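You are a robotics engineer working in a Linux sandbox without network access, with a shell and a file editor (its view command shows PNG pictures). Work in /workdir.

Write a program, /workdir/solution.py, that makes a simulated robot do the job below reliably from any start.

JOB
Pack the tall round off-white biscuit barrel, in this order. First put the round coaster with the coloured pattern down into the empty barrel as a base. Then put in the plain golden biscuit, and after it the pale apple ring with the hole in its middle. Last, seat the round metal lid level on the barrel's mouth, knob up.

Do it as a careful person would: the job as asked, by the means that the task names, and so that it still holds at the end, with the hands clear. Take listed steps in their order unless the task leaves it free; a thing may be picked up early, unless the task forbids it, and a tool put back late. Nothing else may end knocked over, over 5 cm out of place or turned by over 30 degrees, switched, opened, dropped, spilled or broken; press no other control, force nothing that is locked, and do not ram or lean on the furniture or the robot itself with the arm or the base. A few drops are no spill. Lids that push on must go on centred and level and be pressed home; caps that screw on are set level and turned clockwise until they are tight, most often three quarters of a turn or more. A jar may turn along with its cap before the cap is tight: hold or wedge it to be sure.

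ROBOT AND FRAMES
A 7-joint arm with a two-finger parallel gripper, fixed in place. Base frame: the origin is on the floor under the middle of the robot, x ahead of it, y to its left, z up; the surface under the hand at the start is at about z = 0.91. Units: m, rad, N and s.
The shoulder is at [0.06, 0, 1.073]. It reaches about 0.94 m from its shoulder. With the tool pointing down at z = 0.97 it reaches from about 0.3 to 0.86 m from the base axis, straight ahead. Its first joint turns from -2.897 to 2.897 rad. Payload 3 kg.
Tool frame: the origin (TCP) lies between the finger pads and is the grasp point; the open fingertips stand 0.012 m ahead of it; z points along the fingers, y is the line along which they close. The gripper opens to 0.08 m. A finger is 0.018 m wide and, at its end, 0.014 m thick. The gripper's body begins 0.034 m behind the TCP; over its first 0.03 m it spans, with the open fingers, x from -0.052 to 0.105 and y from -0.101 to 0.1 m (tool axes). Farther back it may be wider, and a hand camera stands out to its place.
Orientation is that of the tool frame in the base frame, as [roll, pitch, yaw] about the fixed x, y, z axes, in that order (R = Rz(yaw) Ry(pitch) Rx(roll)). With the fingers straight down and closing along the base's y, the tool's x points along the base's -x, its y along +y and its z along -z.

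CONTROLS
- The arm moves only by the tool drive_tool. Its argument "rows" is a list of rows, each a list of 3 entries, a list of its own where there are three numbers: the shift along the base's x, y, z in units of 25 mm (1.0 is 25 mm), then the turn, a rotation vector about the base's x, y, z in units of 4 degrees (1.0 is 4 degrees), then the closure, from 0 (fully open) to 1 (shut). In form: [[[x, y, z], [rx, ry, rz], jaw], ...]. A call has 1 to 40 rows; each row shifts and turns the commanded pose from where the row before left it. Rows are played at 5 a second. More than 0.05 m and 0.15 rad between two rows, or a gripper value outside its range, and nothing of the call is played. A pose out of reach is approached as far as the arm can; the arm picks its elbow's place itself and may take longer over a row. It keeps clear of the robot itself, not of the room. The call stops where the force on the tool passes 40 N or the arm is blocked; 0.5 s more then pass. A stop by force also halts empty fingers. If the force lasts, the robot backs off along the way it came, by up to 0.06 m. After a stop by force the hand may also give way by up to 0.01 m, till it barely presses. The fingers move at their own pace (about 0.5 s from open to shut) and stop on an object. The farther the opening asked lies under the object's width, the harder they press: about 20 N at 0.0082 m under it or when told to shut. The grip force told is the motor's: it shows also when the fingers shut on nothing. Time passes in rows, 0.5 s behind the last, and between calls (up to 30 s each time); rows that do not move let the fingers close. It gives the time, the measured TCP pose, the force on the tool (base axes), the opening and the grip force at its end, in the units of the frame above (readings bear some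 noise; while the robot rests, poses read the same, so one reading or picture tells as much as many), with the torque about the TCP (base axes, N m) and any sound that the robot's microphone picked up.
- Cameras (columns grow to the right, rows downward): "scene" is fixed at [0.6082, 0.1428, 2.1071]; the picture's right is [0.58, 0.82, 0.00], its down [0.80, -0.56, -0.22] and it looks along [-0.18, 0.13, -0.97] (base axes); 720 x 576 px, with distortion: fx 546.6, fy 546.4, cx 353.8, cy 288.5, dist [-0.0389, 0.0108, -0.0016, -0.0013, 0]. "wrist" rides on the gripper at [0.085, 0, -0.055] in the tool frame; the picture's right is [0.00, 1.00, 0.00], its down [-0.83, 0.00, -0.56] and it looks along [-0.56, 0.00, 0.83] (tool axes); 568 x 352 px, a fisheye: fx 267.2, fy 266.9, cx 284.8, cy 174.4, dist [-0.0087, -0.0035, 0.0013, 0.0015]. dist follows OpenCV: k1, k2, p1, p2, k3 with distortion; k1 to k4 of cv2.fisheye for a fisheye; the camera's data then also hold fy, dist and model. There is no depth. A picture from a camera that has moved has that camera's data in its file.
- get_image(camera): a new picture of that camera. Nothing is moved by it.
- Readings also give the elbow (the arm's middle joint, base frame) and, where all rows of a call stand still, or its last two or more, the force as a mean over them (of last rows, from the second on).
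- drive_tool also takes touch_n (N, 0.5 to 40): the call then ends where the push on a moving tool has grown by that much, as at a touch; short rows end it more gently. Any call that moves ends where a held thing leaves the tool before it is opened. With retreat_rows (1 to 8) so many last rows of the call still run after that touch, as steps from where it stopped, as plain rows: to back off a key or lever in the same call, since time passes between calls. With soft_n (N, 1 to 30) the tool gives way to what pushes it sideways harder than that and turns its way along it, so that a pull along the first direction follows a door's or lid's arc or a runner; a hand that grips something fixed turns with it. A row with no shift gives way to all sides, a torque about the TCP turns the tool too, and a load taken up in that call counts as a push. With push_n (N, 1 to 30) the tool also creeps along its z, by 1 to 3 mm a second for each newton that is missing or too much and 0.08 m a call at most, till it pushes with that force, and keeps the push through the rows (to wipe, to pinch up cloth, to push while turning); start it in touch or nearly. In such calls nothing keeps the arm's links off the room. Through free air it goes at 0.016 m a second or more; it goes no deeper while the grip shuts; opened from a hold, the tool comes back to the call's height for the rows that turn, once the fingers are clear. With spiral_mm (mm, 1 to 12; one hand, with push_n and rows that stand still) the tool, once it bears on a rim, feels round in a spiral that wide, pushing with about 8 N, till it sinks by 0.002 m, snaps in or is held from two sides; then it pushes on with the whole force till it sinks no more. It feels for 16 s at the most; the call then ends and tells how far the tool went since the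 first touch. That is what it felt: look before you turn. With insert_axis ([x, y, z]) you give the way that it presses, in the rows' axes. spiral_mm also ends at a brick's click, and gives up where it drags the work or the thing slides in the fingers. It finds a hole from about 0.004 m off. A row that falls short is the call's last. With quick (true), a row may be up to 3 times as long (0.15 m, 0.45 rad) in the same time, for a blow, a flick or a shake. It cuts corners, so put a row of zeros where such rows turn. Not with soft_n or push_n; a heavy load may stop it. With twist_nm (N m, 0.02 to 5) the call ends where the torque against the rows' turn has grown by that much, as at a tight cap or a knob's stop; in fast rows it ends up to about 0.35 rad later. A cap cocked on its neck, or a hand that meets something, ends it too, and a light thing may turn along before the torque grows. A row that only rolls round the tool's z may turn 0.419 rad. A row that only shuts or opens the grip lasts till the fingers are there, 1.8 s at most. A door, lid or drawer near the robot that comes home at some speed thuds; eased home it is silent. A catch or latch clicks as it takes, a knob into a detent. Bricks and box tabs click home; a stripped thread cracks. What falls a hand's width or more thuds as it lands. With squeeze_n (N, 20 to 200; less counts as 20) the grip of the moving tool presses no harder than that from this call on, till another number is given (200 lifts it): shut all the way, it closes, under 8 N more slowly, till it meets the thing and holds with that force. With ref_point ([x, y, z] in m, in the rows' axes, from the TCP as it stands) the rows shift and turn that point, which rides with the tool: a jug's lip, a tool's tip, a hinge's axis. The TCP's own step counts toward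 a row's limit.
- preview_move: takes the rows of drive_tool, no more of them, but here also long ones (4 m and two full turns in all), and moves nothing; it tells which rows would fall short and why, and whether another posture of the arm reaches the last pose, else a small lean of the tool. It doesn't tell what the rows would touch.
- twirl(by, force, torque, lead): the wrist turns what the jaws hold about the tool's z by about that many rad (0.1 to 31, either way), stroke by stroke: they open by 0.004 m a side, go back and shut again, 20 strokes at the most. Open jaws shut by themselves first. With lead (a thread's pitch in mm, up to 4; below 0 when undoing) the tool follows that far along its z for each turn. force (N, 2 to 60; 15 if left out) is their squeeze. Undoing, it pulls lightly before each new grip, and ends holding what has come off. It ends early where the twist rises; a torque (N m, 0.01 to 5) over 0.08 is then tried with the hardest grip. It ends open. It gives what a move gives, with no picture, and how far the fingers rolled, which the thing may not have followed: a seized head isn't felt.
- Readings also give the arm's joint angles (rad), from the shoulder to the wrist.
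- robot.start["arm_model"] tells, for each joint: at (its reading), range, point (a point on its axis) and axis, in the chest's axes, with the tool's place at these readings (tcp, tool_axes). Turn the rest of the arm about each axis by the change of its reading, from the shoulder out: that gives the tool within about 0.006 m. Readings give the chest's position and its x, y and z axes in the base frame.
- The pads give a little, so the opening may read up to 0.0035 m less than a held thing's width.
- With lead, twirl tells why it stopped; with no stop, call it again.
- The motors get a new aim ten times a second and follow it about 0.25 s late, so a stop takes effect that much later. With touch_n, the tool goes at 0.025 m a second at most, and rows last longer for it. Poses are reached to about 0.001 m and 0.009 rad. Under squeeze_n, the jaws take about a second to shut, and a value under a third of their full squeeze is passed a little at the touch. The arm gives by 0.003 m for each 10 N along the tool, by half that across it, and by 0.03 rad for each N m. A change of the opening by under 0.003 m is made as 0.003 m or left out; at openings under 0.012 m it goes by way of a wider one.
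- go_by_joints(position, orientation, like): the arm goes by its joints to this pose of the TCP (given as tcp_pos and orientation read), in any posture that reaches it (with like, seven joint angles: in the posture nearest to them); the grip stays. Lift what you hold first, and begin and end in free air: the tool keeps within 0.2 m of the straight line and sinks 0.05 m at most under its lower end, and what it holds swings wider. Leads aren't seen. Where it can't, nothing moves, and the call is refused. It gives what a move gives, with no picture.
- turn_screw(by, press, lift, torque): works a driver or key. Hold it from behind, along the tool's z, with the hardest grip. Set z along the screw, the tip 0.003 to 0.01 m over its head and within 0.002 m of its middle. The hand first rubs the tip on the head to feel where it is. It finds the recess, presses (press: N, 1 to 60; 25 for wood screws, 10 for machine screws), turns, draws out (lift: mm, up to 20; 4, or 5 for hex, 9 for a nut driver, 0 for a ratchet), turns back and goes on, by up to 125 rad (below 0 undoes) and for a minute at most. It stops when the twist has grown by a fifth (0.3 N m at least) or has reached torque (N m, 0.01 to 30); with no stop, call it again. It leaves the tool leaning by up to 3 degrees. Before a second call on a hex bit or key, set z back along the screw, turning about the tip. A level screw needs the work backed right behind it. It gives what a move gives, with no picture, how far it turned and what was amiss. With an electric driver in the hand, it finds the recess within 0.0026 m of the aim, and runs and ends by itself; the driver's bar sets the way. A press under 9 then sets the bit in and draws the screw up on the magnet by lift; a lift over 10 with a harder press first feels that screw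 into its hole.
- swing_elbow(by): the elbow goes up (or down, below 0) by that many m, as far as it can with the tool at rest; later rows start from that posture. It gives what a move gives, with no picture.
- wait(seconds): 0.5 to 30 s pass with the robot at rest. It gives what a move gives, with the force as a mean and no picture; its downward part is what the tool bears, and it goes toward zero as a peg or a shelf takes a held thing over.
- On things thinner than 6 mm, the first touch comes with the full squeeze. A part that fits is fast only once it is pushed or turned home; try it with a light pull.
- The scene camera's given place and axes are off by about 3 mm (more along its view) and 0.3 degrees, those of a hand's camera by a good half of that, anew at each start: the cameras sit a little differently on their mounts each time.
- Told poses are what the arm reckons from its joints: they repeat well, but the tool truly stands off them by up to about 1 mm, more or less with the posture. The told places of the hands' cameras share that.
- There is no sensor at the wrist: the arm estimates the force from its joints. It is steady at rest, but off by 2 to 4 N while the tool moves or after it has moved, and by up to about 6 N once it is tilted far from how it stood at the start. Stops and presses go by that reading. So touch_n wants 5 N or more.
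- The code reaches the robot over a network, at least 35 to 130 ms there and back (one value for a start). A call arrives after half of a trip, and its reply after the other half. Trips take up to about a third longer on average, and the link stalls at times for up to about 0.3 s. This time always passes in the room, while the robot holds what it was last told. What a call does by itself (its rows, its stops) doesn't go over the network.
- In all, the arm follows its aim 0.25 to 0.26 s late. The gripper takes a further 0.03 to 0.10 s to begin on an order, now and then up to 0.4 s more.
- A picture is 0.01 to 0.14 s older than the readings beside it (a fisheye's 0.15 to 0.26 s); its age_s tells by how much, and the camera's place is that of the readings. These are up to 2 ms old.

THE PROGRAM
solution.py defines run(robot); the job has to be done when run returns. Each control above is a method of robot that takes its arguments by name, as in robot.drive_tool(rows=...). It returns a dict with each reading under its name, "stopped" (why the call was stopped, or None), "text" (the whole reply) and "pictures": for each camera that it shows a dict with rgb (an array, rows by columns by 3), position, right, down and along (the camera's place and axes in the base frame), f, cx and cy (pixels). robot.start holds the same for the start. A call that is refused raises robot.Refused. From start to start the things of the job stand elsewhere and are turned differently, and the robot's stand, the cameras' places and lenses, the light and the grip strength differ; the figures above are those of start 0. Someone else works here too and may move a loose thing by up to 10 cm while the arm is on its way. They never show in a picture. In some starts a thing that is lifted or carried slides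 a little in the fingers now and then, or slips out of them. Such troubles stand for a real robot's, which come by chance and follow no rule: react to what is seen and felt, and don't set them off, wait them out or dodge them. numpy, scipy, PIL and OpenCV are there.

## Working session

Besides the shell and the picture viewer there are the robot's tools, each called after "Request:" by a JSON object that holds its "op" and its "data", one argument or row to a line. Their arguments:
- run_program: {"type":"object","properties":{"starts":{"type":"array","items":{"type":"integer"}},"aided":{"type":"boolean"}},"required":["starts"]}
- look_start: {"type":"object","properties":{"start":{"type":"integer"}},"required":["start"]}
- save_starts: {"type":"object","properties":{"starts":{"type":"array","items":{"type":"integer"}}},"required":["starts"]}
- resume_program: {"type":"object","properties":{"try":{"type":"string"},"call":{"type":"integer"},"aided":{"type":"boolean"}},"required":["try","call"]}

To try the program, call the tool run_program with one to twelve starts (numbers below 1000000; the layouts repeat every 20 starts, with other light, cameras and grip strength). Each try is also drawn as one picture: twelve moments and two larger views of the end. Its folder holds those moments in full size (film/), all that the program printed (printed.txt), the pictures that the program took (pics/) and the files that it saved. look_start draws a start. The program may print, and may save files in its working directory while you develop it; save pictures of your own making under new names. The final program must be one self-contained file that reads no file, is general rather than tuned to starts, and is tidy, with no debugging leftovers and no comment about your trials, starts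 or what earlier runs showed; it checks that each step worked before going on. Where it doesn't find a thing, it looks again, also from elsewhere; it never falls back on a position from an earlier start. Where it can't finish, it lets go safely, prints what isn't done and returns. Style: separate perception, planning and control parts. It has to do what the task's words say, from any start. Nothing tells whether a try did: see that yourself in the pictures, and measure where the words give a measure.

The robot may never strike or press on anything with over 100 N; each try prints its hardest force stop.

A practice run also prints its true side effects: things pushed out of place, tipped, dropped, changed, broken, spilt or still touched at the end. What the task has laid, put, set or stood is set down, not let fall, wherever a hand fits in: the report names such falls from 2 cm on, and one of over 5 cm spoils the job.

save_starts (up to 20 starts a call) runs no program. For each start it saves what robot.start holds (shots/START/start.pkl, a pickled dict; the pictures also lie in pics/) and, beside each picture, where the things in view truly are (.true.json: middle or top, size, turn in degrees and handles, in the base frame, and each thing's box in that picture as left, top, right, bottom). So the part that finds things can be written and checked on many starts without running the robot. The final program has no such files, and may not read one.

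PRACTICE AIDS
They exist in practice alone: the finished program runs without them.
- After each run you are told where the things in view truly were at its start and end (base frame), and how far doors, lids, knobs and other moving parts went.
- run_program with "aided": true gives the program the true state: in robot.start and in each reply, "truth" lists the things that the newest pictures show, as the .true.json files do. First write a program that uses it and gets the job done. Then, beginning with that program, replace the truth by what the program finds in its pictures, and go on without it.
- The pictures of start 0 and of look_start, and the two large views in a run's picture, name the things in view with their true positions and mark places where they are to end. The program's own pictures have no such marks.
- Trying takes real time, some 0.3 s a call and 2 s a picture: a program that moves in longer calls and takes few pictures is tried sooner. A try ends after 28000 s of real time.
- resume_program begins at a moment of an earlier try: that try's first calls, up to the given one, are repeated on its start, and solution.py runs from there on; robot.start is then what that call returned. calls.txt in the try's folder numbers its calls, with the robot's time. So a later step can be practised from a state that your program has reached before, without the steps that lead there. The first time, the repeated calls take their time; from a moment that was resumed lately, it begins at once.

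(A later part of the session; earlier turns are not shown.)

```bash
cd /workdir; cat dev/p0*.py dev/p1*.py
```

```text
"""Pack the biscuit barrel: coaster, biscuit, apple ring, then the lid.

The coaster is wider than the jaws, so it is drawn part way over the counter's
edge and pinched by its faces. The hand does not fit into the barrel, so each
thing is let go as deep inside the mouth as the fingers reach.

Parts: measures and poses, perception, planning, control, the job's steps.
All places are in the robot's base frame, in metres and radians.
"""
import copy
from dataclasses import dataclass, replace

import cv2
import numpy as np
from scipy import ndimage
from scipy.spatial.transform import Rotation

# =============================================================================
# Measures and poses
# =============================================================================

COUNTER_Z = 0.91
UP = np.array([0.0, 0.0, 1.0])


@dataclass(frozen=True)
class Shape:
    """An upright cylinder: its radius, and its side's span above its foot."""
    name: str
    radius: float
    low: float
    high: float


COASTER = Shape("coaster", 0.046, 0.0, 0.006)
BISCUIT = Shape("biscuit", 0.0303, 0.0, 0.008)
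RING = Shape("apple ring", 0.034, 0.0, 0.008)
LID = Shape("lid", 0.0765, 0.008, 0.026)
BARREL = Shape("barrel", 0.074, 0.0, 0.18)
THINGS = (LID, BARREL, COASTER, BISCUIT, RING)
FOOD = {BISCUIT: 0.0014, RING: 0.005}    # the jaws close this far under its width

KNOB = Shape("knob", 0.013, LID.high, 0.048)
BARREL_WALL = 0.0013
BARREL_FLOOR_Z = COUNTER_Z + 0.004
RIM_Z = COUNTER_Z + BARREL.high
SEATED_TOP_Z = RIM_Z + LID.high - LID.low

JAW_SPAN = 0.08
FINGERTIP = 0.012
FINGERS_DOWN = np.diag([-1.0, 1.0, -1.0])


def bearing(angle):
    """Level unit vector(s) at the given angle(s) from the base's x."""
    angle = np.asarray(angle, float)
    return np.stack([np.cos(angle), np.sin(angle), np.zeros_like(angle)], -1)


def angle_of(vector):
    return float(np.arctan2(vector[1], vector[0]))


def at_height(point, z):
    return np.array([point[0], point[1], z])


def gap(a, b):
    """Level distance between two points."""
    return float(np.hypot(a[0] - b[0], a[1] - b[1]))


def unit(vector):
    return vector / np.linalg.norm(vector)


def turn(rotvec):
    return Rotation.from_rotvec(rotvec).as_matrix()


@dataclass(frozen=True)
class Pose:
    """A pose of the hand.

    With no lean the fingers point down and the hand camera looks along
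    `heading`. `lean` is a level vector: the fingers swing towards it by its
    length. The heading is kept unwrapped, so blends respect the wrist's range.
    """
    point: np.ndarray
    heading: float
    lean: np.ndarray

    @property
    def axes(self):
        return turn(np.cross(self.lean, UP)) @ turn(self.heading * UP) @ FINGERS_DOWN

    @classmethod
    def from_axes(cls, point, axes):
        z = axes[:, 2]
        sideways = np.hypot(z[0], z[1])
        lean = at_height(z, 0.0) * np.arctan2(sideways, -z[2]) / max(sideways, 1e-9)
        upright = turn(np.cross(lean, UP)).T @ axes
        return cls(np.array(point, float), wrist_heading(angle_of(-upright[:, 0]), point), lean)

    def at(self, point):
        return replace(self, point=np.array(point, float))

    def shifted(self, offset):
        return self.at(self.point + offset)

    def raised(self, z):
        return self.at(at_height(self.point, z))

    def blend(self, other, share):
        return Pose(self.point + share * (other.point - self.point),
                    self.heading + share * (other.heading - self.heading),
                    self.lean + share * (other.lean - self.lean))

    def carry(self, local):
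        """Base-frame places of points given in the tool frame."""
        return np.asarray(local) @ self.axes.T + self.point

    def local(self, points):
        return (np.asarray(points) - self.point) @ self.axes


def wrist_heading(heading, point):
    """The heading, unwrapped into the one turn that the wrist's range lies in."""
    middle = angle_of(point) + np.pi / 4
    return middle + (heading - middle + np.pi) % (2 * np.pi) - np.pi


def box_corners(x, y, z):
    return np.array([[a, b, c] for a in x for b in y for c in z])


# =============================================================================
# Perception
# =============================================================================

CELL = 0.002
FAINT_STEP = 0.008


@dataclass(frozen=True)
class Edge:
    """The counter's front edge: a line `distance` from the base's axis."""
    angle: float
    distance: float

    @property
    def inward(self):
        return bearing(self.angle)

    @property
    def left(self):
        return bearing(self.angle + np.pi / 2)

    def depth(self, points):
        return np.asarray(points) @ self.inward - self.distance

    def side(self, points):
        return np.asarray(points) @ self.left

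    def point(self, depth, side, z=COUNTER_Z):
        depth, side = np.broadcast_arrays(depth, side)
        return ((self.distance + depth)[..., None] * self.inward
                + side[..., None] * self.left + z * UP)


class View:
    """One picture, read at places in the room.

    Colours are logarithmic (lightness, red-green, yellow-blue), so that
    differences do not depend on exposure or colour cast.
    """

    def __init__(self, picture):
        self.position = np.array(picture["position"], float)
        u, _, vt = np.linalg.svd([picture["right"], picture["down"], picture["along"]])
        self.axes = u @ vt
        self.focal = np.array([picture["f"], picture.get("fy", picture["f"])])
        self.middle = np.array([picture["cx"], picture["cy"]])
        self.lens = np.array(picture.get("dist", np.zeros(5)), float)
        self.fisheye = picture.get("model") == "fisheye"
        rgb = cv2.GaussianBlur(np.asarray(picture["rgb"], np.float32), (0, 0), 0.7)
        r, g, b = np.moveaxis(np.log(rgb + 8), -1, 0)
        self.colours = np.dstack([(r + g + b) / 3, r - g, (r + g) / 2 - b])
        self.clear = np.ones(r.shape, np.uint8)
        if self.fisheye:
            rows, columns = np.indices(r.shape)
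            self.clear[np.hypot(columns - self.middle[0], rows - self.middle[1])
                       > 0.49 * r.shape[1]] = 0

    def project(self, points):
        x, y, z = np.moveaxis((np.asarray(points) - self.position) @ self.axes.T, -1, 0)
        if self.fisheye:
            r = np.hypot(x, y) + 1e-12
            theta = np.minimum(np.arctan2(r, z), 1.5)
            scale = theta * np.polyval([*self.lens[::-1], 1], theta ** 2) / r
            plane = np.stack([x * scale, y * scale], -1)
        else:
            k1, k2, p1, p2, k3 = self.lens
            x, y = (np.clip(v / np.maximum(z, 1e-3), -1.5, 1.5) for v in (x, y))
            r2 = x * x + y * y
            scale = np.polyval([k3, k2, k1, 1], r2)
            plane = np.stack([x * scale + 2 * p1 * x * y + p2 * (r2 + 2 * x * x),
                              y * scale + p1 * (r2 + 2 * y * y) + 2 * p2 * x * y], -1)
        return plane * self.focal + self.middle

    def read_pixels(self, pixels):
        """Colours at the pixels, and whether each is in clear view."""
        shape = pixels.shape[:-1]
        grid = pixels.reshape(shape[0], -1, 2).astype(np.float32)
        colours = cv2.remap(self.colours, grid, None, cv2.INTER_LINEAR,
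                            borderMode=cv2.BORDER_REPLICATE)
        clear = cv2.remap(self.clear, grid, None, cv2.INTER_NEAREST)
        return colours.reshape(*shape, 3), clear.reshape(shape) > 0

    def read(self, points):
        return self.read_pixels(self.project(points))

    def hide(self, points, margin=3):
        """Leave out the part of the picture that a convex body covers."""
        hull = cv2.convexHull(np.round(self.project(points)).astype(np.int32))
        cv2.fillConvexPoly(self.clear, hull, 0)
        cv2.polylines(self.clear, [hull], True, 0, 2 * margin)

    def without(self, bodies, margin=3):
        """The same view, less what the bodies cover."""
        view = copy.copy(self)
        view.clear = self.clear.copy()
        for points in bodies:
            view.hide(points, margin)
        return view

    def hide_hand(self, pose, width):
        for sign in (-1, 1):
            inner = width / 2
            tip = box_corners((-0.010, 0.010), (sign * inner, sign * (inner + 0.014)),
                              (-0.008, FINGERTIP))
            root = box_corners((-0.011, 0.011), (sign * (inner + 0.008), sign * (inner + 0.028)),
                               (-0.040, -0.024))
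            self.hide(pose.carry(np.vstack([tip, root])))
        for y in np.arange(-0.11, 0.11, 0.02):
            self.hide(pose.carry(box_corners((-0.03, 0.02), (y, y + 0.02), (-0.07, -0.034))))


def circle(centre, radius, count=72):
    """Points on level circles; `radius` may be an array, which adds a first axis."""
    spokes = bearing(np.arange(count) * 2 * np.pi / count)
    return np.asarray(centre) + np.asarray(radius)[..., None, None] * spokes


def colour_slopes(colours, blur=1.0):
    """Per cell of a map: size of the colour gradient and its doubled direction."""
    d0 = ndimage.gaussian_filter(colours, (blur, blur, 0), (1, 0, 0))
    d1 = ndimage.gaussian_filter(colours, (blur, blur, 0), (0, 1, 0))
    doubled = ((d0 + 1j * d1) ** 2).sum(-1)
    return np.sqrt(np.abs(doubled)), doubled / (np.abs(doubled) + 1e-12)


def find_edge(view):
    """The counter's front edge: plain and light beyond it, busy or dark before it."""
    step = 2 * CELL
    x, y = np.meshgrid(np.arange(-0.2, 1.1, step), np.arange(-1.0, 1.0, step), indexing="ij")
    colours, clear = view.read(np.dstack([x, y, np.full_like(x, COUNTER_Z)]))
    slope, _ = colour_slopes(colours)
    smooth = clear & (slope < 0.03) & (np.hypot(x, y) < 1.0)
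    if not smooth.any():
        return None
    plain = smooth & (colours[..., 0] > np.percentile(colours[smooth, 0], 85) - 0.6)
    maps = np.dstack([plain, clear & ~plain, clear * np.minimum(slope / 0.08, 1)]).astype(np.float32)
    distances, sides = np.arange(0.25, 0.85, step), np.arange(-0.5, 0.5, 2 * step)
    best, best_score = None, 0.15
    for angle in np.radians(np.arange(-80, 80, 0.5)):
        places = Edge(angle, 0.0).point(distances[:, None], sides)
        cells = ((places[..., 1::-1] - [y[0, 0], x[0, 0]]) / step).astype(np.float32)
        beyond, before, border = np.moveaxis(cv2.remap(maps, cells, None, cv2.INTER_LINEAR), -1, 0)
        score = (beyond[8:] * before[:-8] * border[4:-4]).mean(1)
        if score.max() > best_score:
            best, best_score = Edge(angle, distances[score.argmax() + 4]), score.max()
    return best and (fit_edge(view, best, 0.0, 0.4) or best)


def steps_across(view, pixels, normals, window):
    """Along each normal, the colour step that is likeliest to be the outline.

    Returns its offset in pixels, how far it can be trusted, and what is in view.
    """
    extent = np.ceil(2 * window.max()) + 3
    offsets = np.arange(-extent, extent + 0.1, 0.5)
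    colours, clear = view.read_pixels(pixels[:, None] + offsets[:, None] * normals[:, None])
    steps = np.linalg.norm(ndimage.gaussian_filter(colours, (0.7, 1.6, 0), (0, 1, 0)), axis=-1)
    clear = ndimage.minimum_filter1d(clear, 7, axis=1)
    strength = clear * steps ** 2 / (steps ** 2 + FAINT_STEP ** 2)
    merit = (strength * np.exp(-0.5 * (offsets / window[:, None]) ** 2))[:, 1:-1]
    merit *= (steps[:, 1:-1] >= steps[:, :-2]) & (steps[:, 1:-1] >= steps[:, 2:])
    rows, peak = np.arange(len(pixels)), merit.argmax(1) + 1
    before, top, after = (steps[rows, peak + k] for k in (-1, 0, 1))
    between = np.clip(0.25 * (after - before) / (2 * top - before - after + 1e-9), -0.5, 0.5)
    seen = clear[:, len(offsets) // 2]
    return offsets[peak] + between, seen * strength[rows, peak], seen


def fit_outline(view, outline, values, reach, priors):
    """Move a modelled outline onto the colour steps in the picture.

    `outline(values)` gives its points and the direction across it at each;
    `reach` is how far off it may be, `priors` how far each value may stray.
    Returns the values, the share of the visible outline that lies on a step,
    and the share that is visible.
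    """
    values = start = np.array(values, float)
    stiffness = 1 / np.array(priors) ** 2
    for span in np.geomspace(reach, 0.0015, 5):
        points, across = outline(values)
        pixels = view.project(points)
        along = view.project(points + 1e-4 * np.cross(UP, across)) - pixels
        normals = along[:, ::-1] * [1, -1] / np.linalg.norm(along, axis=1, keepdims=True)
        per_metre = np.abs(((view.project(points + 1e-4 * across) - pixels) * normals).sum(1)) / 1e-4
        window = np.clip(span * per_metre, 1.5, 30.0)
        found, trust, seen = steps_across(view, pixels, normals, window)
        if seen.sum() < 12:
            return values, 0.0, seen.mean()
        slopes = np.stack([((view.project(outline(values + 1e-4 * nudge)[0]) - pixels) * normals).sum(1)
                           for nudge in np.eye(len(values))], 1) / 1e-4
        change = np.zeros(len(values))
        for scale in (1.0, 0.7, 0.5, 0.4, 0.4):
            spread = np.maximum(scale * window, 0.8)
            weights = trust / (1 + ((found - slopes @ change) / spread) ** 2) ** 2 / spread
            normal = slopes.T @ (weights[:, None] * slopes) + np.diag(stiffness)
            change = np.linalg.solve(normal, slopes.T @ (weights * found) + stiffness * (start - values))
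        values = values + change
    on_step = np.abs(found - slopes @ change) < np.maximum(0.0012 * per_metre, 1.0)
    return values, float((trust * on_step).sum() / seen.sum()), float(seen.mean())


def fit_edge(view, edge, side, half_length):
    """The edge made exact round the given place along it, or None."""
    sides = np.linspace(-half_length, half_length, 120)

    def outline(values):
        return (edge.point(values[0] + values[1] * sides, side + sides),
                np.tile(edge.inward, (len(sides), 1)))

    (shift, slant), support, seen = fit_outline(view, outline, [0.0, 0.0], 0.015, [0.05, 0.2])
    if support * seen < 0.3:
        return None
    angle = edge.angle - np.arctan(slant)
    return Edge(angle, float(edge.point(shift, side) @ bearing(angle)))


def silhouette(view, shape, foot, count=96):
    """The outline that a camera sees of a thing standing at `foot`."""
    spokes = circle(np.zeros(3), 1.0, count)
    facing = spokes @ (view.position - foot) > shape.radius
    radii, heights = np.full(count, shape.radius), np.full(count, shape.high)
    if shape is BARREL:
        radii[facing] -= BARREL_WALL
    elif shape is not LID:  # its side and its top are of one colour
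        heights[facing] = shape.low
    return radii[:, None] * spokes + heights[:, None] * UP, spokes


def face_points(shape, foot):
    return circle(foot + shape.high * UP, shape.radius * np.linspace(0.45, 0.85, 5)).reshape(-1, 3)


def shows_pattern(view, foot):
    """Whether the coaster shows its coloured face, and not its plain cork back."""
    colours, clear = view.read(face_points(COASTER, foot))
    return clear.any() and np.subtract(*np.percentile(colours[clear, 1], [80, 20])) > 0.07


def pattern_middle(view, foot):
    """The coaster's foot, from the point round which its rings of colour are sharpest."""
    rings = circle(COASTER.high * UP, np.arange(0.006, COASTER.radius + 0.005, 0.001), 48)

    def sharpness(place):
        colours, clear = view.read(place + rings)
        steps = np.diff(colours, axis=0) * (clear[1:] & clear[:-1])[..., None]
        return (steps.mean(1) ** 2).sum()

    for span in (np.arange(-6, 7) * 0.0015, np.arange(-2, 3) * 0.0005):
        foot = max((foot + [x, y, 0.0] for x in span for y in span), key=sharpness)
    return foot


def fit_thing(view, shape, foot, reach=0.008):
    """The thing's foot made exact, with the outline's support and visible share.

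    The height is fitted too, as it takes up the error in the camera's own.
    """
    patterned = shape is COASTER and shows_pattern(view, foot)
    if patterned:
        foot, reach = pattern_middle(view, foot), 0.003
    points, spokes = silhouette(view, shape, foot)
    fit, support, seen = fit_outline(view, lambda values: (values + points, spokes), foot, reach,
                                     [0.05, 0.05, 0.002])
    return foot if patterned else at_height(fit, foot[2]), support, seen


def round_places(view, shape, middle, edge, half_depth, half_side, count):
    """Feet at which an outline of the thing's size stands out most, best first."""
    pad = shape.radius + 0.01
    depths = edge.depth(middle) + np.arange(-half_depth - pad, half_depth + pad, CELL)
    sides = edge.side(middle) + np.arange(-half_side - pad, half_side + pad, CELL)
    places = edge.point(depths[:, None], sides, middle[2] + shape.high)
    colours, clear = view.read(places)
    slope, direction = colour_slopes(colours)
    field = direction * slope / (slope + 0.02) * ndimage.minimum_filter(clear, 5)
    span = np.arange(-int(pad / CELL), int(pad / CELL) + 1) * CELL
    offsets = span[:, None] + 1j * span
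    band = np.exp(-0.5 * ((np.abs(offsets) - shape.radius) / CELL) ** 2)
    kernel = band * np.exp(2j * np.angle(offsets)) / band.sum()
    score = sum(cv2.filter2D(part(field).astype(np.float32), -1, part(kernel).astype(np.float32),
                             borderType=cv2.BORDER_CONSTANT) for part in (np.real, np.imag))
    peaks = (score == ndimage.maximum_filter(score, 9)) & (score > 0.1) & (depths[:, None] > -0.01)
    order = np.argsort(-score[peaks])[:count]
    return [at_height(place, middle[2]) for place in places[peaks][order]]


def median_colour(view, points):
    colours, clear = view.read(points)
    return np.median(colours[clear], axis=0) if clear.sum() > 8 else np.full(3, np.nan)


def appearance(view, shape, foot, edge):
    """A thing's colour against the counter round it, and how varied it is."""
    top = foot + shape.high * UP
    around = circle(at_height(foot, COUNTER_Z), shape.radius + np.array([0.015, 0.025, 0.035]))
    counter = median_colour(view, around[edge.depth(around) > 0.005])
    if shape is BARREL:
        face = circle(at_height(foot, BARREL_FLOOR_Z), np.linspace(0.01, 0.066, 8)).reshape(-1, 3)
        share = (top[2] - BARREL_FLOOR_Z) / (view.position[2] - BARREL_FLOOR_Z)
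        at_mouth = face + share * (view.position - face)
        face = face[np.linalg.norm(at_mouth - top, axis=1) < shape.radius - 0.008]
    else:
        face = face_points(shape, foot)
    if len(face) < 20:
        return np.full(3, np.nan), np.nan, np.nan
    colours, clear = view.read(face)
    if clear.sum() < 20:
        return np.full(3, np.nan), np.nan, np.nan
    colour = np.median(colours[clear], axis=0)
    variety = np.median(np.linalg.norm(colours[clear] - colour, axis=1))
    core = median_colour(view, circle(top, np.array([0.002, 0.004]), 12))
    return colour - counter, variety, np.linalg.norm(core - colour)


def looks_like(shape, colour, variety, core):
    light, red, yellow = colour
    if shape is BARREL:
        return light < -0.55 and 0.0 < red < 0.13 and variety < 0.3
    if shape is LID:
        return -1.2 < light < -0.15 and 0.04 < red < 0.25 and yellow < 0.33 and variety < 0.26
    if shape is RING:
        return abs(light) < 0.3 and red < 0.09 and 0.13 < yellow < 0.35 and variety < 0.12 and core > 0.1
    if shape is COASTER and 0.12 < variety < 0.55:
        return -0.65 < light < 0.1 and red < 0.17 and abs(yellow) < 0.12 and core > 0.55
    # The biscuit and the coaster's cork back differ in size alone.
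    return -0.9 < light < -0.25 and red > 0.18 and yellow > 0.43 and variety < 0.12


def confirm_thing(view, shape, foot, reach=0.008):
    """The exact foot of a thing that is expected at `foot`, or None."""
    foot, support, seen = fit_thing(view, shape, foot, reach)
    return foot if support > (0.7 if shape is COASTER else 0.55) and seen > 0.35 else None


def find_thing(view, shape, edge, near=None):
    """The thing's foot, round the given place or anywhere on the counter, or None."""
    if near is None:
        places = round_places(view, shape, edge.point(0.17, 0.0), edge, 0.2, 0.75, 12)
    else:
        places = round_places(view, shape, near, edge, 0.13, 0.13, 5)
    best, best_support = None, 0.45
    for place in places:
        foot, support, seen = fit_thing(view, shape, place)
        if support <= best_support or seen < 0.6:
            continue
        told_by_size = shape is BARREL and view.fisheye and support > 0.65
        if told_by_size or looks_like(shape, *appearance(view, shape, foot, edge)):
            best, best_support = foot, support
    return best


def fit_lid(view, top, normal):
    """The middle and the normal of the lid's top face made exact, and their support."""
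    spokes = circle(np.zeros(3), 1.0, 120)
    facing = spokes @ turn(np.cross(UP, normal)).T @ (view.position - top) > LID.radius + 0.004
    spokes = np.vstack([spokes, spokes[facing]])
    points = LID.radius * spokes
    points[len(facing):, 2] = LID.low - LID.high

    def tilt(values):
        return turn([values[3], values[4], 0.0])

    def outline(values):
        return values[:3] + points @ tilt(values).T, spokes @ tilt(values).T

    values, support, seen = fit_outline(view, outline, [*top, *np.cross(UP, normal)[:2]], 0.006,
                                        [0.01, 0.01, 0.01, 0.1, 0.1])
    return np.array([values[:3], tilt(values) @ UP]), support * (seen > 0.4)


class LidGauge:
    """Measures the lid's top face in space: its middle and its normal.

    One picture of the lid lying at a known place takes out the camera's errors.
    """

    def __init__(self, view, pose, top):
        self.bias = np.zeros(3)
        self.held = np.array([top - pose.point, UP]) @ pose.axes
        lid = self.measure(view, pose)
        if lid is not None and np.linalg.norm(lid[0] - top) < 0.007:
            self.bias = (lid[0] - top) @ pose.axes

    def measure(self, view, pose, guess=None):
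        """The lid near the guess, or near where it last was in the hand; or None.

        It may have slid down between the fingers, or swung about them.
        """
        top, normal = (pose.carry(self.held[0]), pose.axes @ self.held[1]) if guess is None else guess
        fits = [fit_lid(view, top - slide * UP, turn(swing * pose.axes[:, 1]) @ normal)
                for slide in (0.0, 0.003, -0.003, 0.007, -0.007, 0.012) for swing in (0.0, -0.12, 0.12)]
        (top, normal), support = max(fits, key=lambda result: result[1])
        if support < 0.6:
            return None
        self.held = np.array([top - pose.point, normal]) @ pose.axes
        return np.array([top - pose.axes @ self.bias, normal])


def find_lid_on_rim(view, pose, gauge, edge, barrel):
    """The lid's top face if it lies on the barrel's rim, or None. The open mouth measures lower."""
    for foot in round_places(view, LID, at_height(barrel, RIM_Z - LID.low / 2), edge, 0.05, 0.05, 3):
        lid = gauge.measure(view, pose, (foot + LID.high * UP, UP))
        if lid is not None and lid[0, 2] > SEATED_TOP_Z - 0.008:
            return lid
    return None


def is_seated(lid):
    top, normal = lid
    return abs(top[2] - SEATED_TOP_Z) < 0.003 and gap(normal, UP) < np.radians(1.5)


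def body_points(shape, foot):
    return np.vstack([circle(foot + z * UP, shape.radius, 24) for z in (0.0, shape.high)])


def body_outlines(view):
    """Pixels on long, sharp outlines. Shadows on the counter have short ones at most."""
    sharp = colour_slopes(view.colours, 1.2)[0] - colour_slopes(view.colours, 3.0)[0] > 0.008
    sharp &= ndimage.minimum_filter(view.clear, 5) > 0
    pieces, _ = ndimage.label(sharp, np.ones((3, 3)))
    sharp &= np.bincount(pieces.ravel())[pieces] >= 25
    outlines, _ = ndimage.label(ndimage.maximum_filter(sharp, 7))
    return sharp & (np.bincount(outlines.ravel(), sharp.ravel())[outlines] >= 320)


class Clutter:
    """A map of where bodies other than the job's things may stand round `middle`.

    Seen from the middle, all that lies behind an outline counts as taken.
    """
    HALF_SIZE = 0.26

    def __init__(self, view, edge, middle, places):
        view = view.without([body_points(shape, foot + 0.002 * UP) for shape, foot in places.items()], 6)
        span = np.arange(-self.HALF_SIZE, self.HALF_SIZE, CELL)
        x, y = np.meshgrid(span, span, indexing="ij")
        spots = at_height(middle, COUNTER_Z) + np.dstack([x, y, np.full_like(x, 0.04)])
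        pixels = view.project(spots).astype(np.float32)
        on_counter = edge.depth(spots) > 0.03
        marked = on_counter & (cv2.remap(np.uint8(body_outlines(view)), pixels, None, cv2.INTER_NEAREST) > 0)
        radius, sector = np.hypot(x, y), np.degrees(np.arctan2(y, x)).astype(int) % 360
        nearest = np.ones(360)
        np.minimum.at(nearest, sector[marked], radius[marked])
        taken = on_counter & (radius >= ndimage.grey_opening(nearest, 15, mode="wrap")[sector])
        self.corner = spots[0, 0, :2]
        self.distances = CELL * (ndimage.distance_transform_edt(~taken) - ndimage.distance_transform_edt(taken))
        if not taken.any():
            self.distances[:] = 1.0

    def distance(self, points):
        """Level distance from the clutter; below 0 inside it."""
        return ndimage.map_coordinates(self.distances, (points[:, :2] - self.corner).T / CELL,
                                       order=1, mode="nearest")


def barrel_floor(view, barrel):
    """Colours of the barrel's floor on a grid, and which of them are in view."""
    span = np.arange(-0.064, 0.065, CELL)
    x, y = np.meshgrid(span, span)
    colours, clear = view.read(at_height(barrel, BARREL_FLOOR_Z + 0.01) + np.dstack([x, y, 0 * x]))
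    return ndimage.gaussian_filter(colours, (1, 1, 0)), clear & (np.hypot(x, y) < span[-1])


def changed_area(before, after):
    """The area of the barrel's floor that looks different in the two readings."""
    seen = before[1] & after[1]
    if not seen.any():
        return 0.0
    exposure = np.median((after[0] - before[0])[seen], axis=0)
    changes = [np.linalg.norm(after[0] - exposure - np.roll(before[0], (i, j), (0, 1)), axis=-1)
               for i in range(-2, 3) for j in range(-2, 3)]
    return float((seen & (np.min(changes, axis=0) > 0.13)).sum()) * CELL ** 2
```

```bash
cd /workdir; cat dev/p2.py dev/p3.py
```

```text
# =============================================================================
# Planning
# =============================================================================

CLEAR_Z = RIM_Z + 0.015
TRAVEL_Z = RIM_Z + 0.04
COASTER_CARRY_Z = RIM_Z + 0.108
LOOK_Z = RIM_Z + 0.14
CLUTTER_Z = COUNTER_Z + 0.12
MARGIN = 0.025
TOO_TIGHT = 2.0

# A wall cupboard overhangs the counter: depth and height from which it and
# its handles are in the wrist's way.
OVERHEAD = ((0.25, 1.40), (0.215, 1.455))

SHOULDER = np.array([0.06, 0.0, 1.073])
ARM_REACH = 0.7
WRIST_BACK, WRIST_OFFSET, WRIST_RADIUS = 0.207, 0.088, 0.05
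WRIST_TOP = circle([0.0, 0.0, -0.287], 0.047, 12)
BODY_BACK = 0.034

PERCH_DEPTH = 0.013     # the coaster's middle behind the edge, for the pinch
PINCH_TILT = 0.05
PRESS_OPENING, PINCH_OPENING = 0.016, 0.04
CARRY_LEAN, DROP_LEAN = 0.44, 0.26


def lattice(*spans):
    lines = [np.linspace(low, high, int((high - low) / 0.02) + 2) for low, high in spans]
    return np.stack(np.meshgrid(*lines), -1).reshape(-1, 3)


HAND_BODY = np.vstack([lattice((-0.022, 0.022), (-0.101, 0.101), (-0.125, -BODY_BACK)),
                       lattice((-0.052, 0.035), (-0.02, 0.02), (-0.145, -0.048)),
                       lattice((0.035, 0.105), (-0.025, 0.025), (-0.11, -BODY_BACK))])


def wrist_joint(pose):
    """Place and axis of the joint that pitches the hand."""
    along = pose.axes[:, 2]
    behind = pose.point - WRIST_BACK * along
    axis = unit(np.cross(at_height(behind - SHOULDER, 0.0), along))
    return behind - WRIST_OFFSET * np.cross(along, axis), axis


def overreach(pose):
    return float(np.linalg.norm(wrist_joint(pose)[0] - SHOULDER)) - ARM_REACH


def arm_balls(pose):
    """Middles and radii of balls that cover the hand's body and the wrist."""
    joint, axis = wrist_joint(pose)
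    wrist = np.vstack([pose.carry([[0, 0, -back] for back in (0.15, 0.18, 0.21)]),
                       joint + np.outer([0.0, 0.04, 0.08], axis)])
    return (np.vstack([pose.carry(HAND_BODY), wrist]),
            np.r_[np.zeros(len(HAND_BODY)), np.full(len(wrist), WRIST_RADIUS)])


def finger_balls(pose, opening):
    """Middles and radius of balls that cover the fingertips and the knuckles."""
    joints = ((opening / 2 + 0.007, 0.003), (opening / 2 + 0.018, -0.024))
    return pose.carry([[0, sign * y, z] for sign in (-1, 1) for y, z in joints]), 0.011


def apart(a, b):
    """About how far the ends of the hand's body are from each other in two poses."""
    return gap(a.point, b.point) + 0.1 * np.linalg.norm(np.cross(a.axes[:, 1], b.axes[:, 1]))


def outside(a, b):
    """Signed distance to the corner region in which both a and b are negative."""
    return np.hypot(np.maximum(a, 0), np.maximum(b, 0)) + np.minimum(np.maximum(a, b), 0)


def shortfall(clearances, margin=MARGIN):
    """Cost of a clearance: 0 beyond the margin, 1 at a touch."""
    return max(0.0, 1 - float(np.min(clearances)) / margin) ** 2


class Room:
    """The counter, the things' feet, other bodies' outlines, and poses that proved blocked."""

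    def __init__(self, edge):
        self.edge = edge
        self.places = {}
        self.clutter = None
        self.blocked = []

    def headroom(self, pose):
        top = pose.carry(WRIST_TOP)
        return min(outside(depth - self.edge.depth(top), z - top[:, 2]).min() for depth, z in OVERHEAD)

    def ducked(self, pose):
        """The pose, leaning just enough to keep the wrist in reach and clear of the cupboard."""
        for extra in np.arange(0.0, 0.7, 0.02):
            leaning = replace(pose, lean=pose.lean + extra * self.edge.inward)
            if self.headroom(leaning) > 0 and overreach(leaning) <= 0:
                break
        return leaning

    def passing(self, pose, z):
        """The pose at height z above the given one, or as near there as the arm gets."""
        return self.ducked(within_reach(pose.raised(z)))

    def crowding(self, points, radii, besides, margin=MARGIN):
        """Cost of balls coming near the clutter or any thing but `besides`."""
        height = points[:, 2]
        cost = 2 * shortfall(outside(self.clutter.distance(points), height - CLUTTER_Z) - radii, margin)
        for shape, foot in self.places.items():
            if shape is not besides:
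                off = np.linalg.norm(points[:, :2] - foot[:2], axis=1)
                for part in (shape, KNOB) if shape is LID else (shape,):
                    clearances = outside(off - part.radius, height - foot[2] - part.high) - radii
                    cost += (4 if shape is BARREL else 0.5) * shortfall(clearances, margin)
        return cost

    def tightness(self, pose, opening, shape):
        """How hard it is to get the hand down to the pose, past all but the thing that it works on."""
        top = self.passing(pose, max(pose.point[2], CLEAR_Z))
        shares = (0.0, 0.35, 0.7) if gap(top.point, pose.point) > 0 else (0.0,)
        return (max(self.crowding(*arm_balls(pose.blend(top, share)), shape) for share in shares)
                + self.crowding(*finger_balls(pose, opening), shape, 0.01)
                + 2 * shortfall(0.02 - overreach(pose), 0.02)
                + sum(2 * shortfall(apart(pose, other), 0.08) for other in self.blocked))

    def cost(self, pose, opening, shape):
        """How awkward the pose is for working on the given thing."""
        points, radii = arm_balls(pose)
        return (self.tightness(pose, opening, shape)
                + shortfall(outside(-self.edge.depth(points), points[:, 2] - COUNTER_Z) - radii, 0.015)
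                + 2 * shortfall(self.headroom(pose), 0.01)
                + 0.05 * (pose.heading - angle_of(pose.point)) ** 2
                + 3 * pose.lean @ pose.lean)


def upright_poses(point, lean):
    """Poses at the point for all headings, each leaning along its own heading."""
    headings = angle_of(point) + np.radians(np.arange(-100, 181, 10))
    return [Pose(point, heading, lean * bearing(heading)) for heading in headings]


def tips_on(point, lean):
    """The tool's place at which the fingertips rest on the given point."""
    return point + (FINGERTIP * np.cos(lean) + 0.009 * abs(np.sin(lean))) * UP


def lean_of(pose):
    return float(pose.lean @ bearing(pose.heading))


def plan_look(room, place, slant=0.0):
    """A pose from which the hand camera overlooks the place."""
    heading = room.edge.angle + slant
    point = at_height(place, LOOK_Z) - 0.02 * bearing(heading)
    point -= max(room.edge.depth(point) - 0.15, 0.0) * room.edge.inward
    pose = Pose(point, wrist_heading(heading, point), np.zeros(3))
    return within_reach(pose)


def within_reach(pose):
    while overreach(pose) > 0:
        pose = pose.shifted(-0.01 * unit(at_height(pose.point - SHOULDER, 0.0)))
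    return pose


def plan_survey(room):
    """Poses before the counter from which the hand camera sees all of it."""
    edge = room.edge
    for side in (0.0, -0.35, 0.3):
        point = edge.point(-0.06, side, LOOK_Z + 0.04)
        yield within_reach(Pose(point, wrist_heading(edge.angle, point), np.zeros(3)))


def plan_grip(room, shape):
    """The pose at which the open fingers stand on the counter round a flat thing."""
    poses = [pose for lean in np.arange(-0.1, 0.56, 0.05)
             for pose in upright_poses(tips_on(room.places[shape], lean), lean)]
    return min(poses, key=lambda pose: room.cost(pose, JAW_SPAN, shape))


def plan_pinch(room, coaster, slant):
    """The pose that takes the overhanging coaster by its faces, fingers level."""
    along = bearing(room.edge.angle - slant)
    heading = wrist_heading(room.edge.angle + np.pi / 2 - slant, coaster)
    middle = coaster - max(room.edge.depth(coaster) - PERCH_DEPTH, 0.0) * room.edge.inward
    pose = Pose(middle + 0.007 * UP, heading, (np.pi / 2 - PINCH_TILT) * along)
    return pose.shifted(-0.036 * along + 0.010 * pose.axes[:, 0])


def pinch_slant(room, coaster):
    """The fingers come from the left, the more so the nearer the robot's body is."""
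    return float(np.interp(room.edge.side(coaster), [0.04, 0.14], np.radians([50, 35])))


def plan_press(room, shape, spot, way, opening, offsets):
    """The pose in which the fingers press on the spot and can slide the thing along the way.

    `offsets` are the places along the jaws' line that may bear on the spot.
    """
    poses = [pose.shifted(-offset * pose.axes[:, 1]) for lean in np.arange(0.0, 0.61, 0.1)
             for pose in upright_poses(tips_on(spot + shape.high * UP, lean), lean) for offset in offsets]
    return min(poses, key=lambda pose: max(room.cost(pose.shifted(share * way), opening, shape)
                                           for share in (0.0, 0.5, 1.0)))


def plan_perch(room):
    """The pose that presses on the coaster, and the way from there to the edge."""
    edge, coaster = room.edge, room.places[COASTER]

    def cost(perch):
        track = np.linspace(coaster, perch, 12) + 0.003 * UP
        flat = sum(shortfall(np.linalg.norm(track - foot, axis=1) - COASTER.radius - shape.radius, 0.015)
                   for shape, foot in room.places.items() if shape is not COASTER)
        hand = arm_balls(plan_pinch(room, perch, pinch_slant(room, perch)))
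        return (flat + room.crowding(track + 0.01 * UP, COASTER.radius, COASTER, 0.015)
                + room.crowding(*hand, COASTER) + gap(perch, coaster) + 3 * max(0.12 - edge.side(perch), 0))

    way = min(edge.point(PERCH_DEPTH, edge.side(coaster) + np.arange(-0.1, 0.21, 0.01)), key=cost) - coaster
    return plan_press(room, COASTER, coaster + 0.016 * edge.inward, way, PRESS_OPENING, [0.0]), way


def plan_rake(room, shape):
    """The pose in which one finger reaches a thing in a corner, and the way into the open."""
    foot = room.places[shape]

    def cost(way):
        return (sum(room.crowding(foot[None] + share * way, shape.radius, shape, 0.1) for share in (0.3, 1.0))
                + 4 * shortfall(room.edge.depth(foot + way) - shape.radius, 0.02))

    way = min(0.06 * bearing(np.arange(0.0, 2 * np.pi, 0.2)), key=cost)
    spot, finger = foot + (shape.radius - 0.013) * unit(way), JAW_SPAN / 2 + 0.007
    return plan_press(room, shape, spot, way, JAW_SPAN, [-finger, finger]), way


def plan_drop(room, shape, lean):
    """The pose over the barrel's mouth, and the deepest one inside it.

    The coaster hangs edge down with a lean, so that it falls over onto its back.
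    The other things are let go about level, at the lean that they were gripped with.
    """
    edge, barrel = room.edge, room.places[BARREL]
    if shape is COASTER:
        heading = wrist_heading(edge.angle + np.pi / 2, barrel)
        over = Pose(at_height(barrel - 0.010 * edge.left, COASTER_CARRY_Z), heading, CARRY_LEAN * edge.inward)
        inside = Pose(over.point + 0.008 * edge.inward, heading, DROP_LEAN * edge.inward)
    else:
        heading = wrist_heading(edge.angle, barrel)
        over = inside = Pose(at_height(barrel, TRAVEL_Z), heading, np.clip(lean, 0.0, 0.25) * edge.inward)
    inside = room.ducked(inside.raised(RIM_Z))
    rise = (BARREL.radius + 0.008) * np.tan(np.linalg.norm(inside.lean))
    return room.ducked(over), inside.raised(RIM_Z - BODY_BACK + 0.004 + rise)


def plan_view_inside(room):
    """The pose from which the hand camera sees the barrel's whole floor."""
    point = at_height(room.places[BARREL], TRAVEL_Z) + 0.04 * room.edge.left
    return room.ducked(Pose(point, wrist_heading(room.edge.angle + np.pi / 2, point), np.zeros(3)))


def plan_lid(room, leans=np.arange(0.0, 0.56, 0.05)):
    """The pose at the lid's knob and the pose over the barrel, with one lean for both."""
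    def cost(pose):
        return room.cost(pose, JAW_SPAN, LID)

    tops = room.places[LID] + LID.high * UP, at_height(room.places[BARREL], RIM_Z + LID.high + 0.026)
    plans = [[min(upright_poses(tips_on(top, lean), lean), key=cost) for top in tops] for lean in leans]
    return min(plans, key=lambda plan: sum(map(cost, plan)))


def plan_seat(pose, lid, middle):
    """The pose in which the held lid lies level on the rim round `middle`."""
    top, normal = lid
    levelling = turn(np.cross(normal, UP))
    return Pose.from_axes(at_height(middle, SEATED_TOP_Z) - levelling @ (top - pose.point), levelling @ pose.axes)


# =============================================================================
# Control
# =============================================================================

ROW_SHIFT, ROW_TURN, MOST_ROWS = 0.025, np.radians(4), 40
FAST, SLOW, CREEP = 0.035, 0.008, 0.002     # metres per row
LEAST_SQUEEZE, FULL_SQUEEZE = 20, 200
LEAST_HOLD = 2.5                            # newtons


class Setback(Exception):
    """A step did not go as planned; it may be tried again."""


class Arm:
    """The arm and gripper, and the thing that they hold."""

    def __init__(self, robot):
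        self.robot = robot
        self.jaw = 0.0
        self.load = None
        self._note(robot.start)

    def _note(self, reply):
        self.pose = Pose.from_axes(reply["tcp_pos"], Rotation.from_euler("xyz", reply["orientation"]).as_matrix())
        self.width, self.squeeze = reply["width"], reply["gripper_force"]
        return reply["stopped"]

    def _drive(self, rows, **options):
        for first in range(0, len(rows), MOST_ROWS):
            try:
                stopped = self._note(self.robot.drive_tool(rows=rows[first:first + MOST_ROWS], **options))
            except self.robot.Refused as refusal:
                raise Setback(f"a move was refused ({refusal})") from refusal
            if stopped:
                return stopped
        return None

    def _rows(self, legs):
        path = [self.pose]
        for goal, pace in legs:
            start = path[-1]
            swing = abs(goal.heading - start.heading) + np.linalg.norm(goal.lean - start.lean)
            count = int(max(np.linalg.norm(goal.point - start.point) / pace, swing / 0.12)) + 1
            path += [start.blend(goal, (k + 1) / count) for k in range(count)]
        return [[((b.point - a.point) / ROW_SHIFT).tolist(),
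                 (Rotation.from_matrix(b.axes @ a.axes.T).as_rotvec() / ROW_TURN).tolist(), self.jaw]
                for a, b in zip(path, path[1:])]

    def stroke(self, legs, **options):
        """Go through several goals, each at its own pace, without a halt."""
        stopped = self._drive(self._rows(legs), **options)
        self.check_load()
        if stopped:
            raise Setback("the arm was stopped on its way")

    def move(self, goal, pace=FAST, **options):
        self.stroke([(goal, pace)], **options)

    def feel(self, goal, force, pace=CREEP):
        """Go towards the goal until the hand meets something; tell whether it did."""
        stopped = self._drive(self._rows([(goal, pace)]), touch_n=force)
        self.check_load()
        return stopped is not None

    def _work_jaws(self, **options):
        self._drive([[[0, 0, 0], [0, 0, 0], self.jaw]] * (3 if self.jaw < 1 else 5), **options)

    def _set_jaws(self, opening, **options):
        self.jaw = float(np.clip(1 - opening / JAW_SPAN, 0.0, 1.0))
        self._work_jaws(**options)

    def open(self, opening=JAW_SPAN):
        self.load = None
        self._set_jaws(opening)

    def grip(self, shape, foot, width):
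        """Close on the thing and check that the jaws stop at about the given width.

        Food is closed on in steps, and only until it is lightly held.
        """
        if shape in FOOD:
            for opening in width + np.array([0.003, -FOOD[shape], -FOOD[shape] - 0.0031]):
                self._set_jaws(opening, squeeze_n=LEAST_SQUEEZE)
                if self.squeeze > LEAST_HOLD:
                    break
        else:
            self._set_jaws(0.0, squeeze_n=FULL_SQUEEZE)
        if self.squeeze < LEAST_HOLD or not max(width - 0.008, 0.002) < self.width < width + 0.005:
            raise Setback(f"the jaws did not get hold of the {shape.name}")
        self.load = Load(shape, self.pose, self.width, self.pose.local(body_points(shape, foot)))

    def _holds_load(self):
        return self.width > 0.5 * self.load.width and self.squeeze > 0.6 * LEAST_HOLD

    def check_load(self):
        """Make sure of the hold. Slack jaws are shut again, as the thing may still lie between them."""
        if not self.load or self._holds_load():
            return
        self._work_jaws()
        if not self._holds_load():
            name = self.load.shape.name
            self.open()
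            raise Setback(f"the {name} slipped out of the fingers")

    def clear_height(self, pose):
        """The height at which the hand, turned as in the pose, and its load clear the barrel."""
        if not self.load:
            return CLEAR_Z
        return RIM_Z + 0.028 - (self.load.points @ pose.axes[2]).min()

    def look(self, camera="wrist"):
        view = View(self.robot.get_image(camera=camera)["pictures"][camera])
        if camera == "wrist":
            view.hide_hand(self.pose, self.width)
            if self.load and self.load.shape is not LID:
                view.hide(self.pose.carry(self.load.points))
        return view


@dataclass(frozen=True)
class Load:
    """A held thing: the pose and opening at the grip, and its body in the tool frame."""
    shape: Shape
    taken_at: Pose
    width: float
    points: np.ndarray
```

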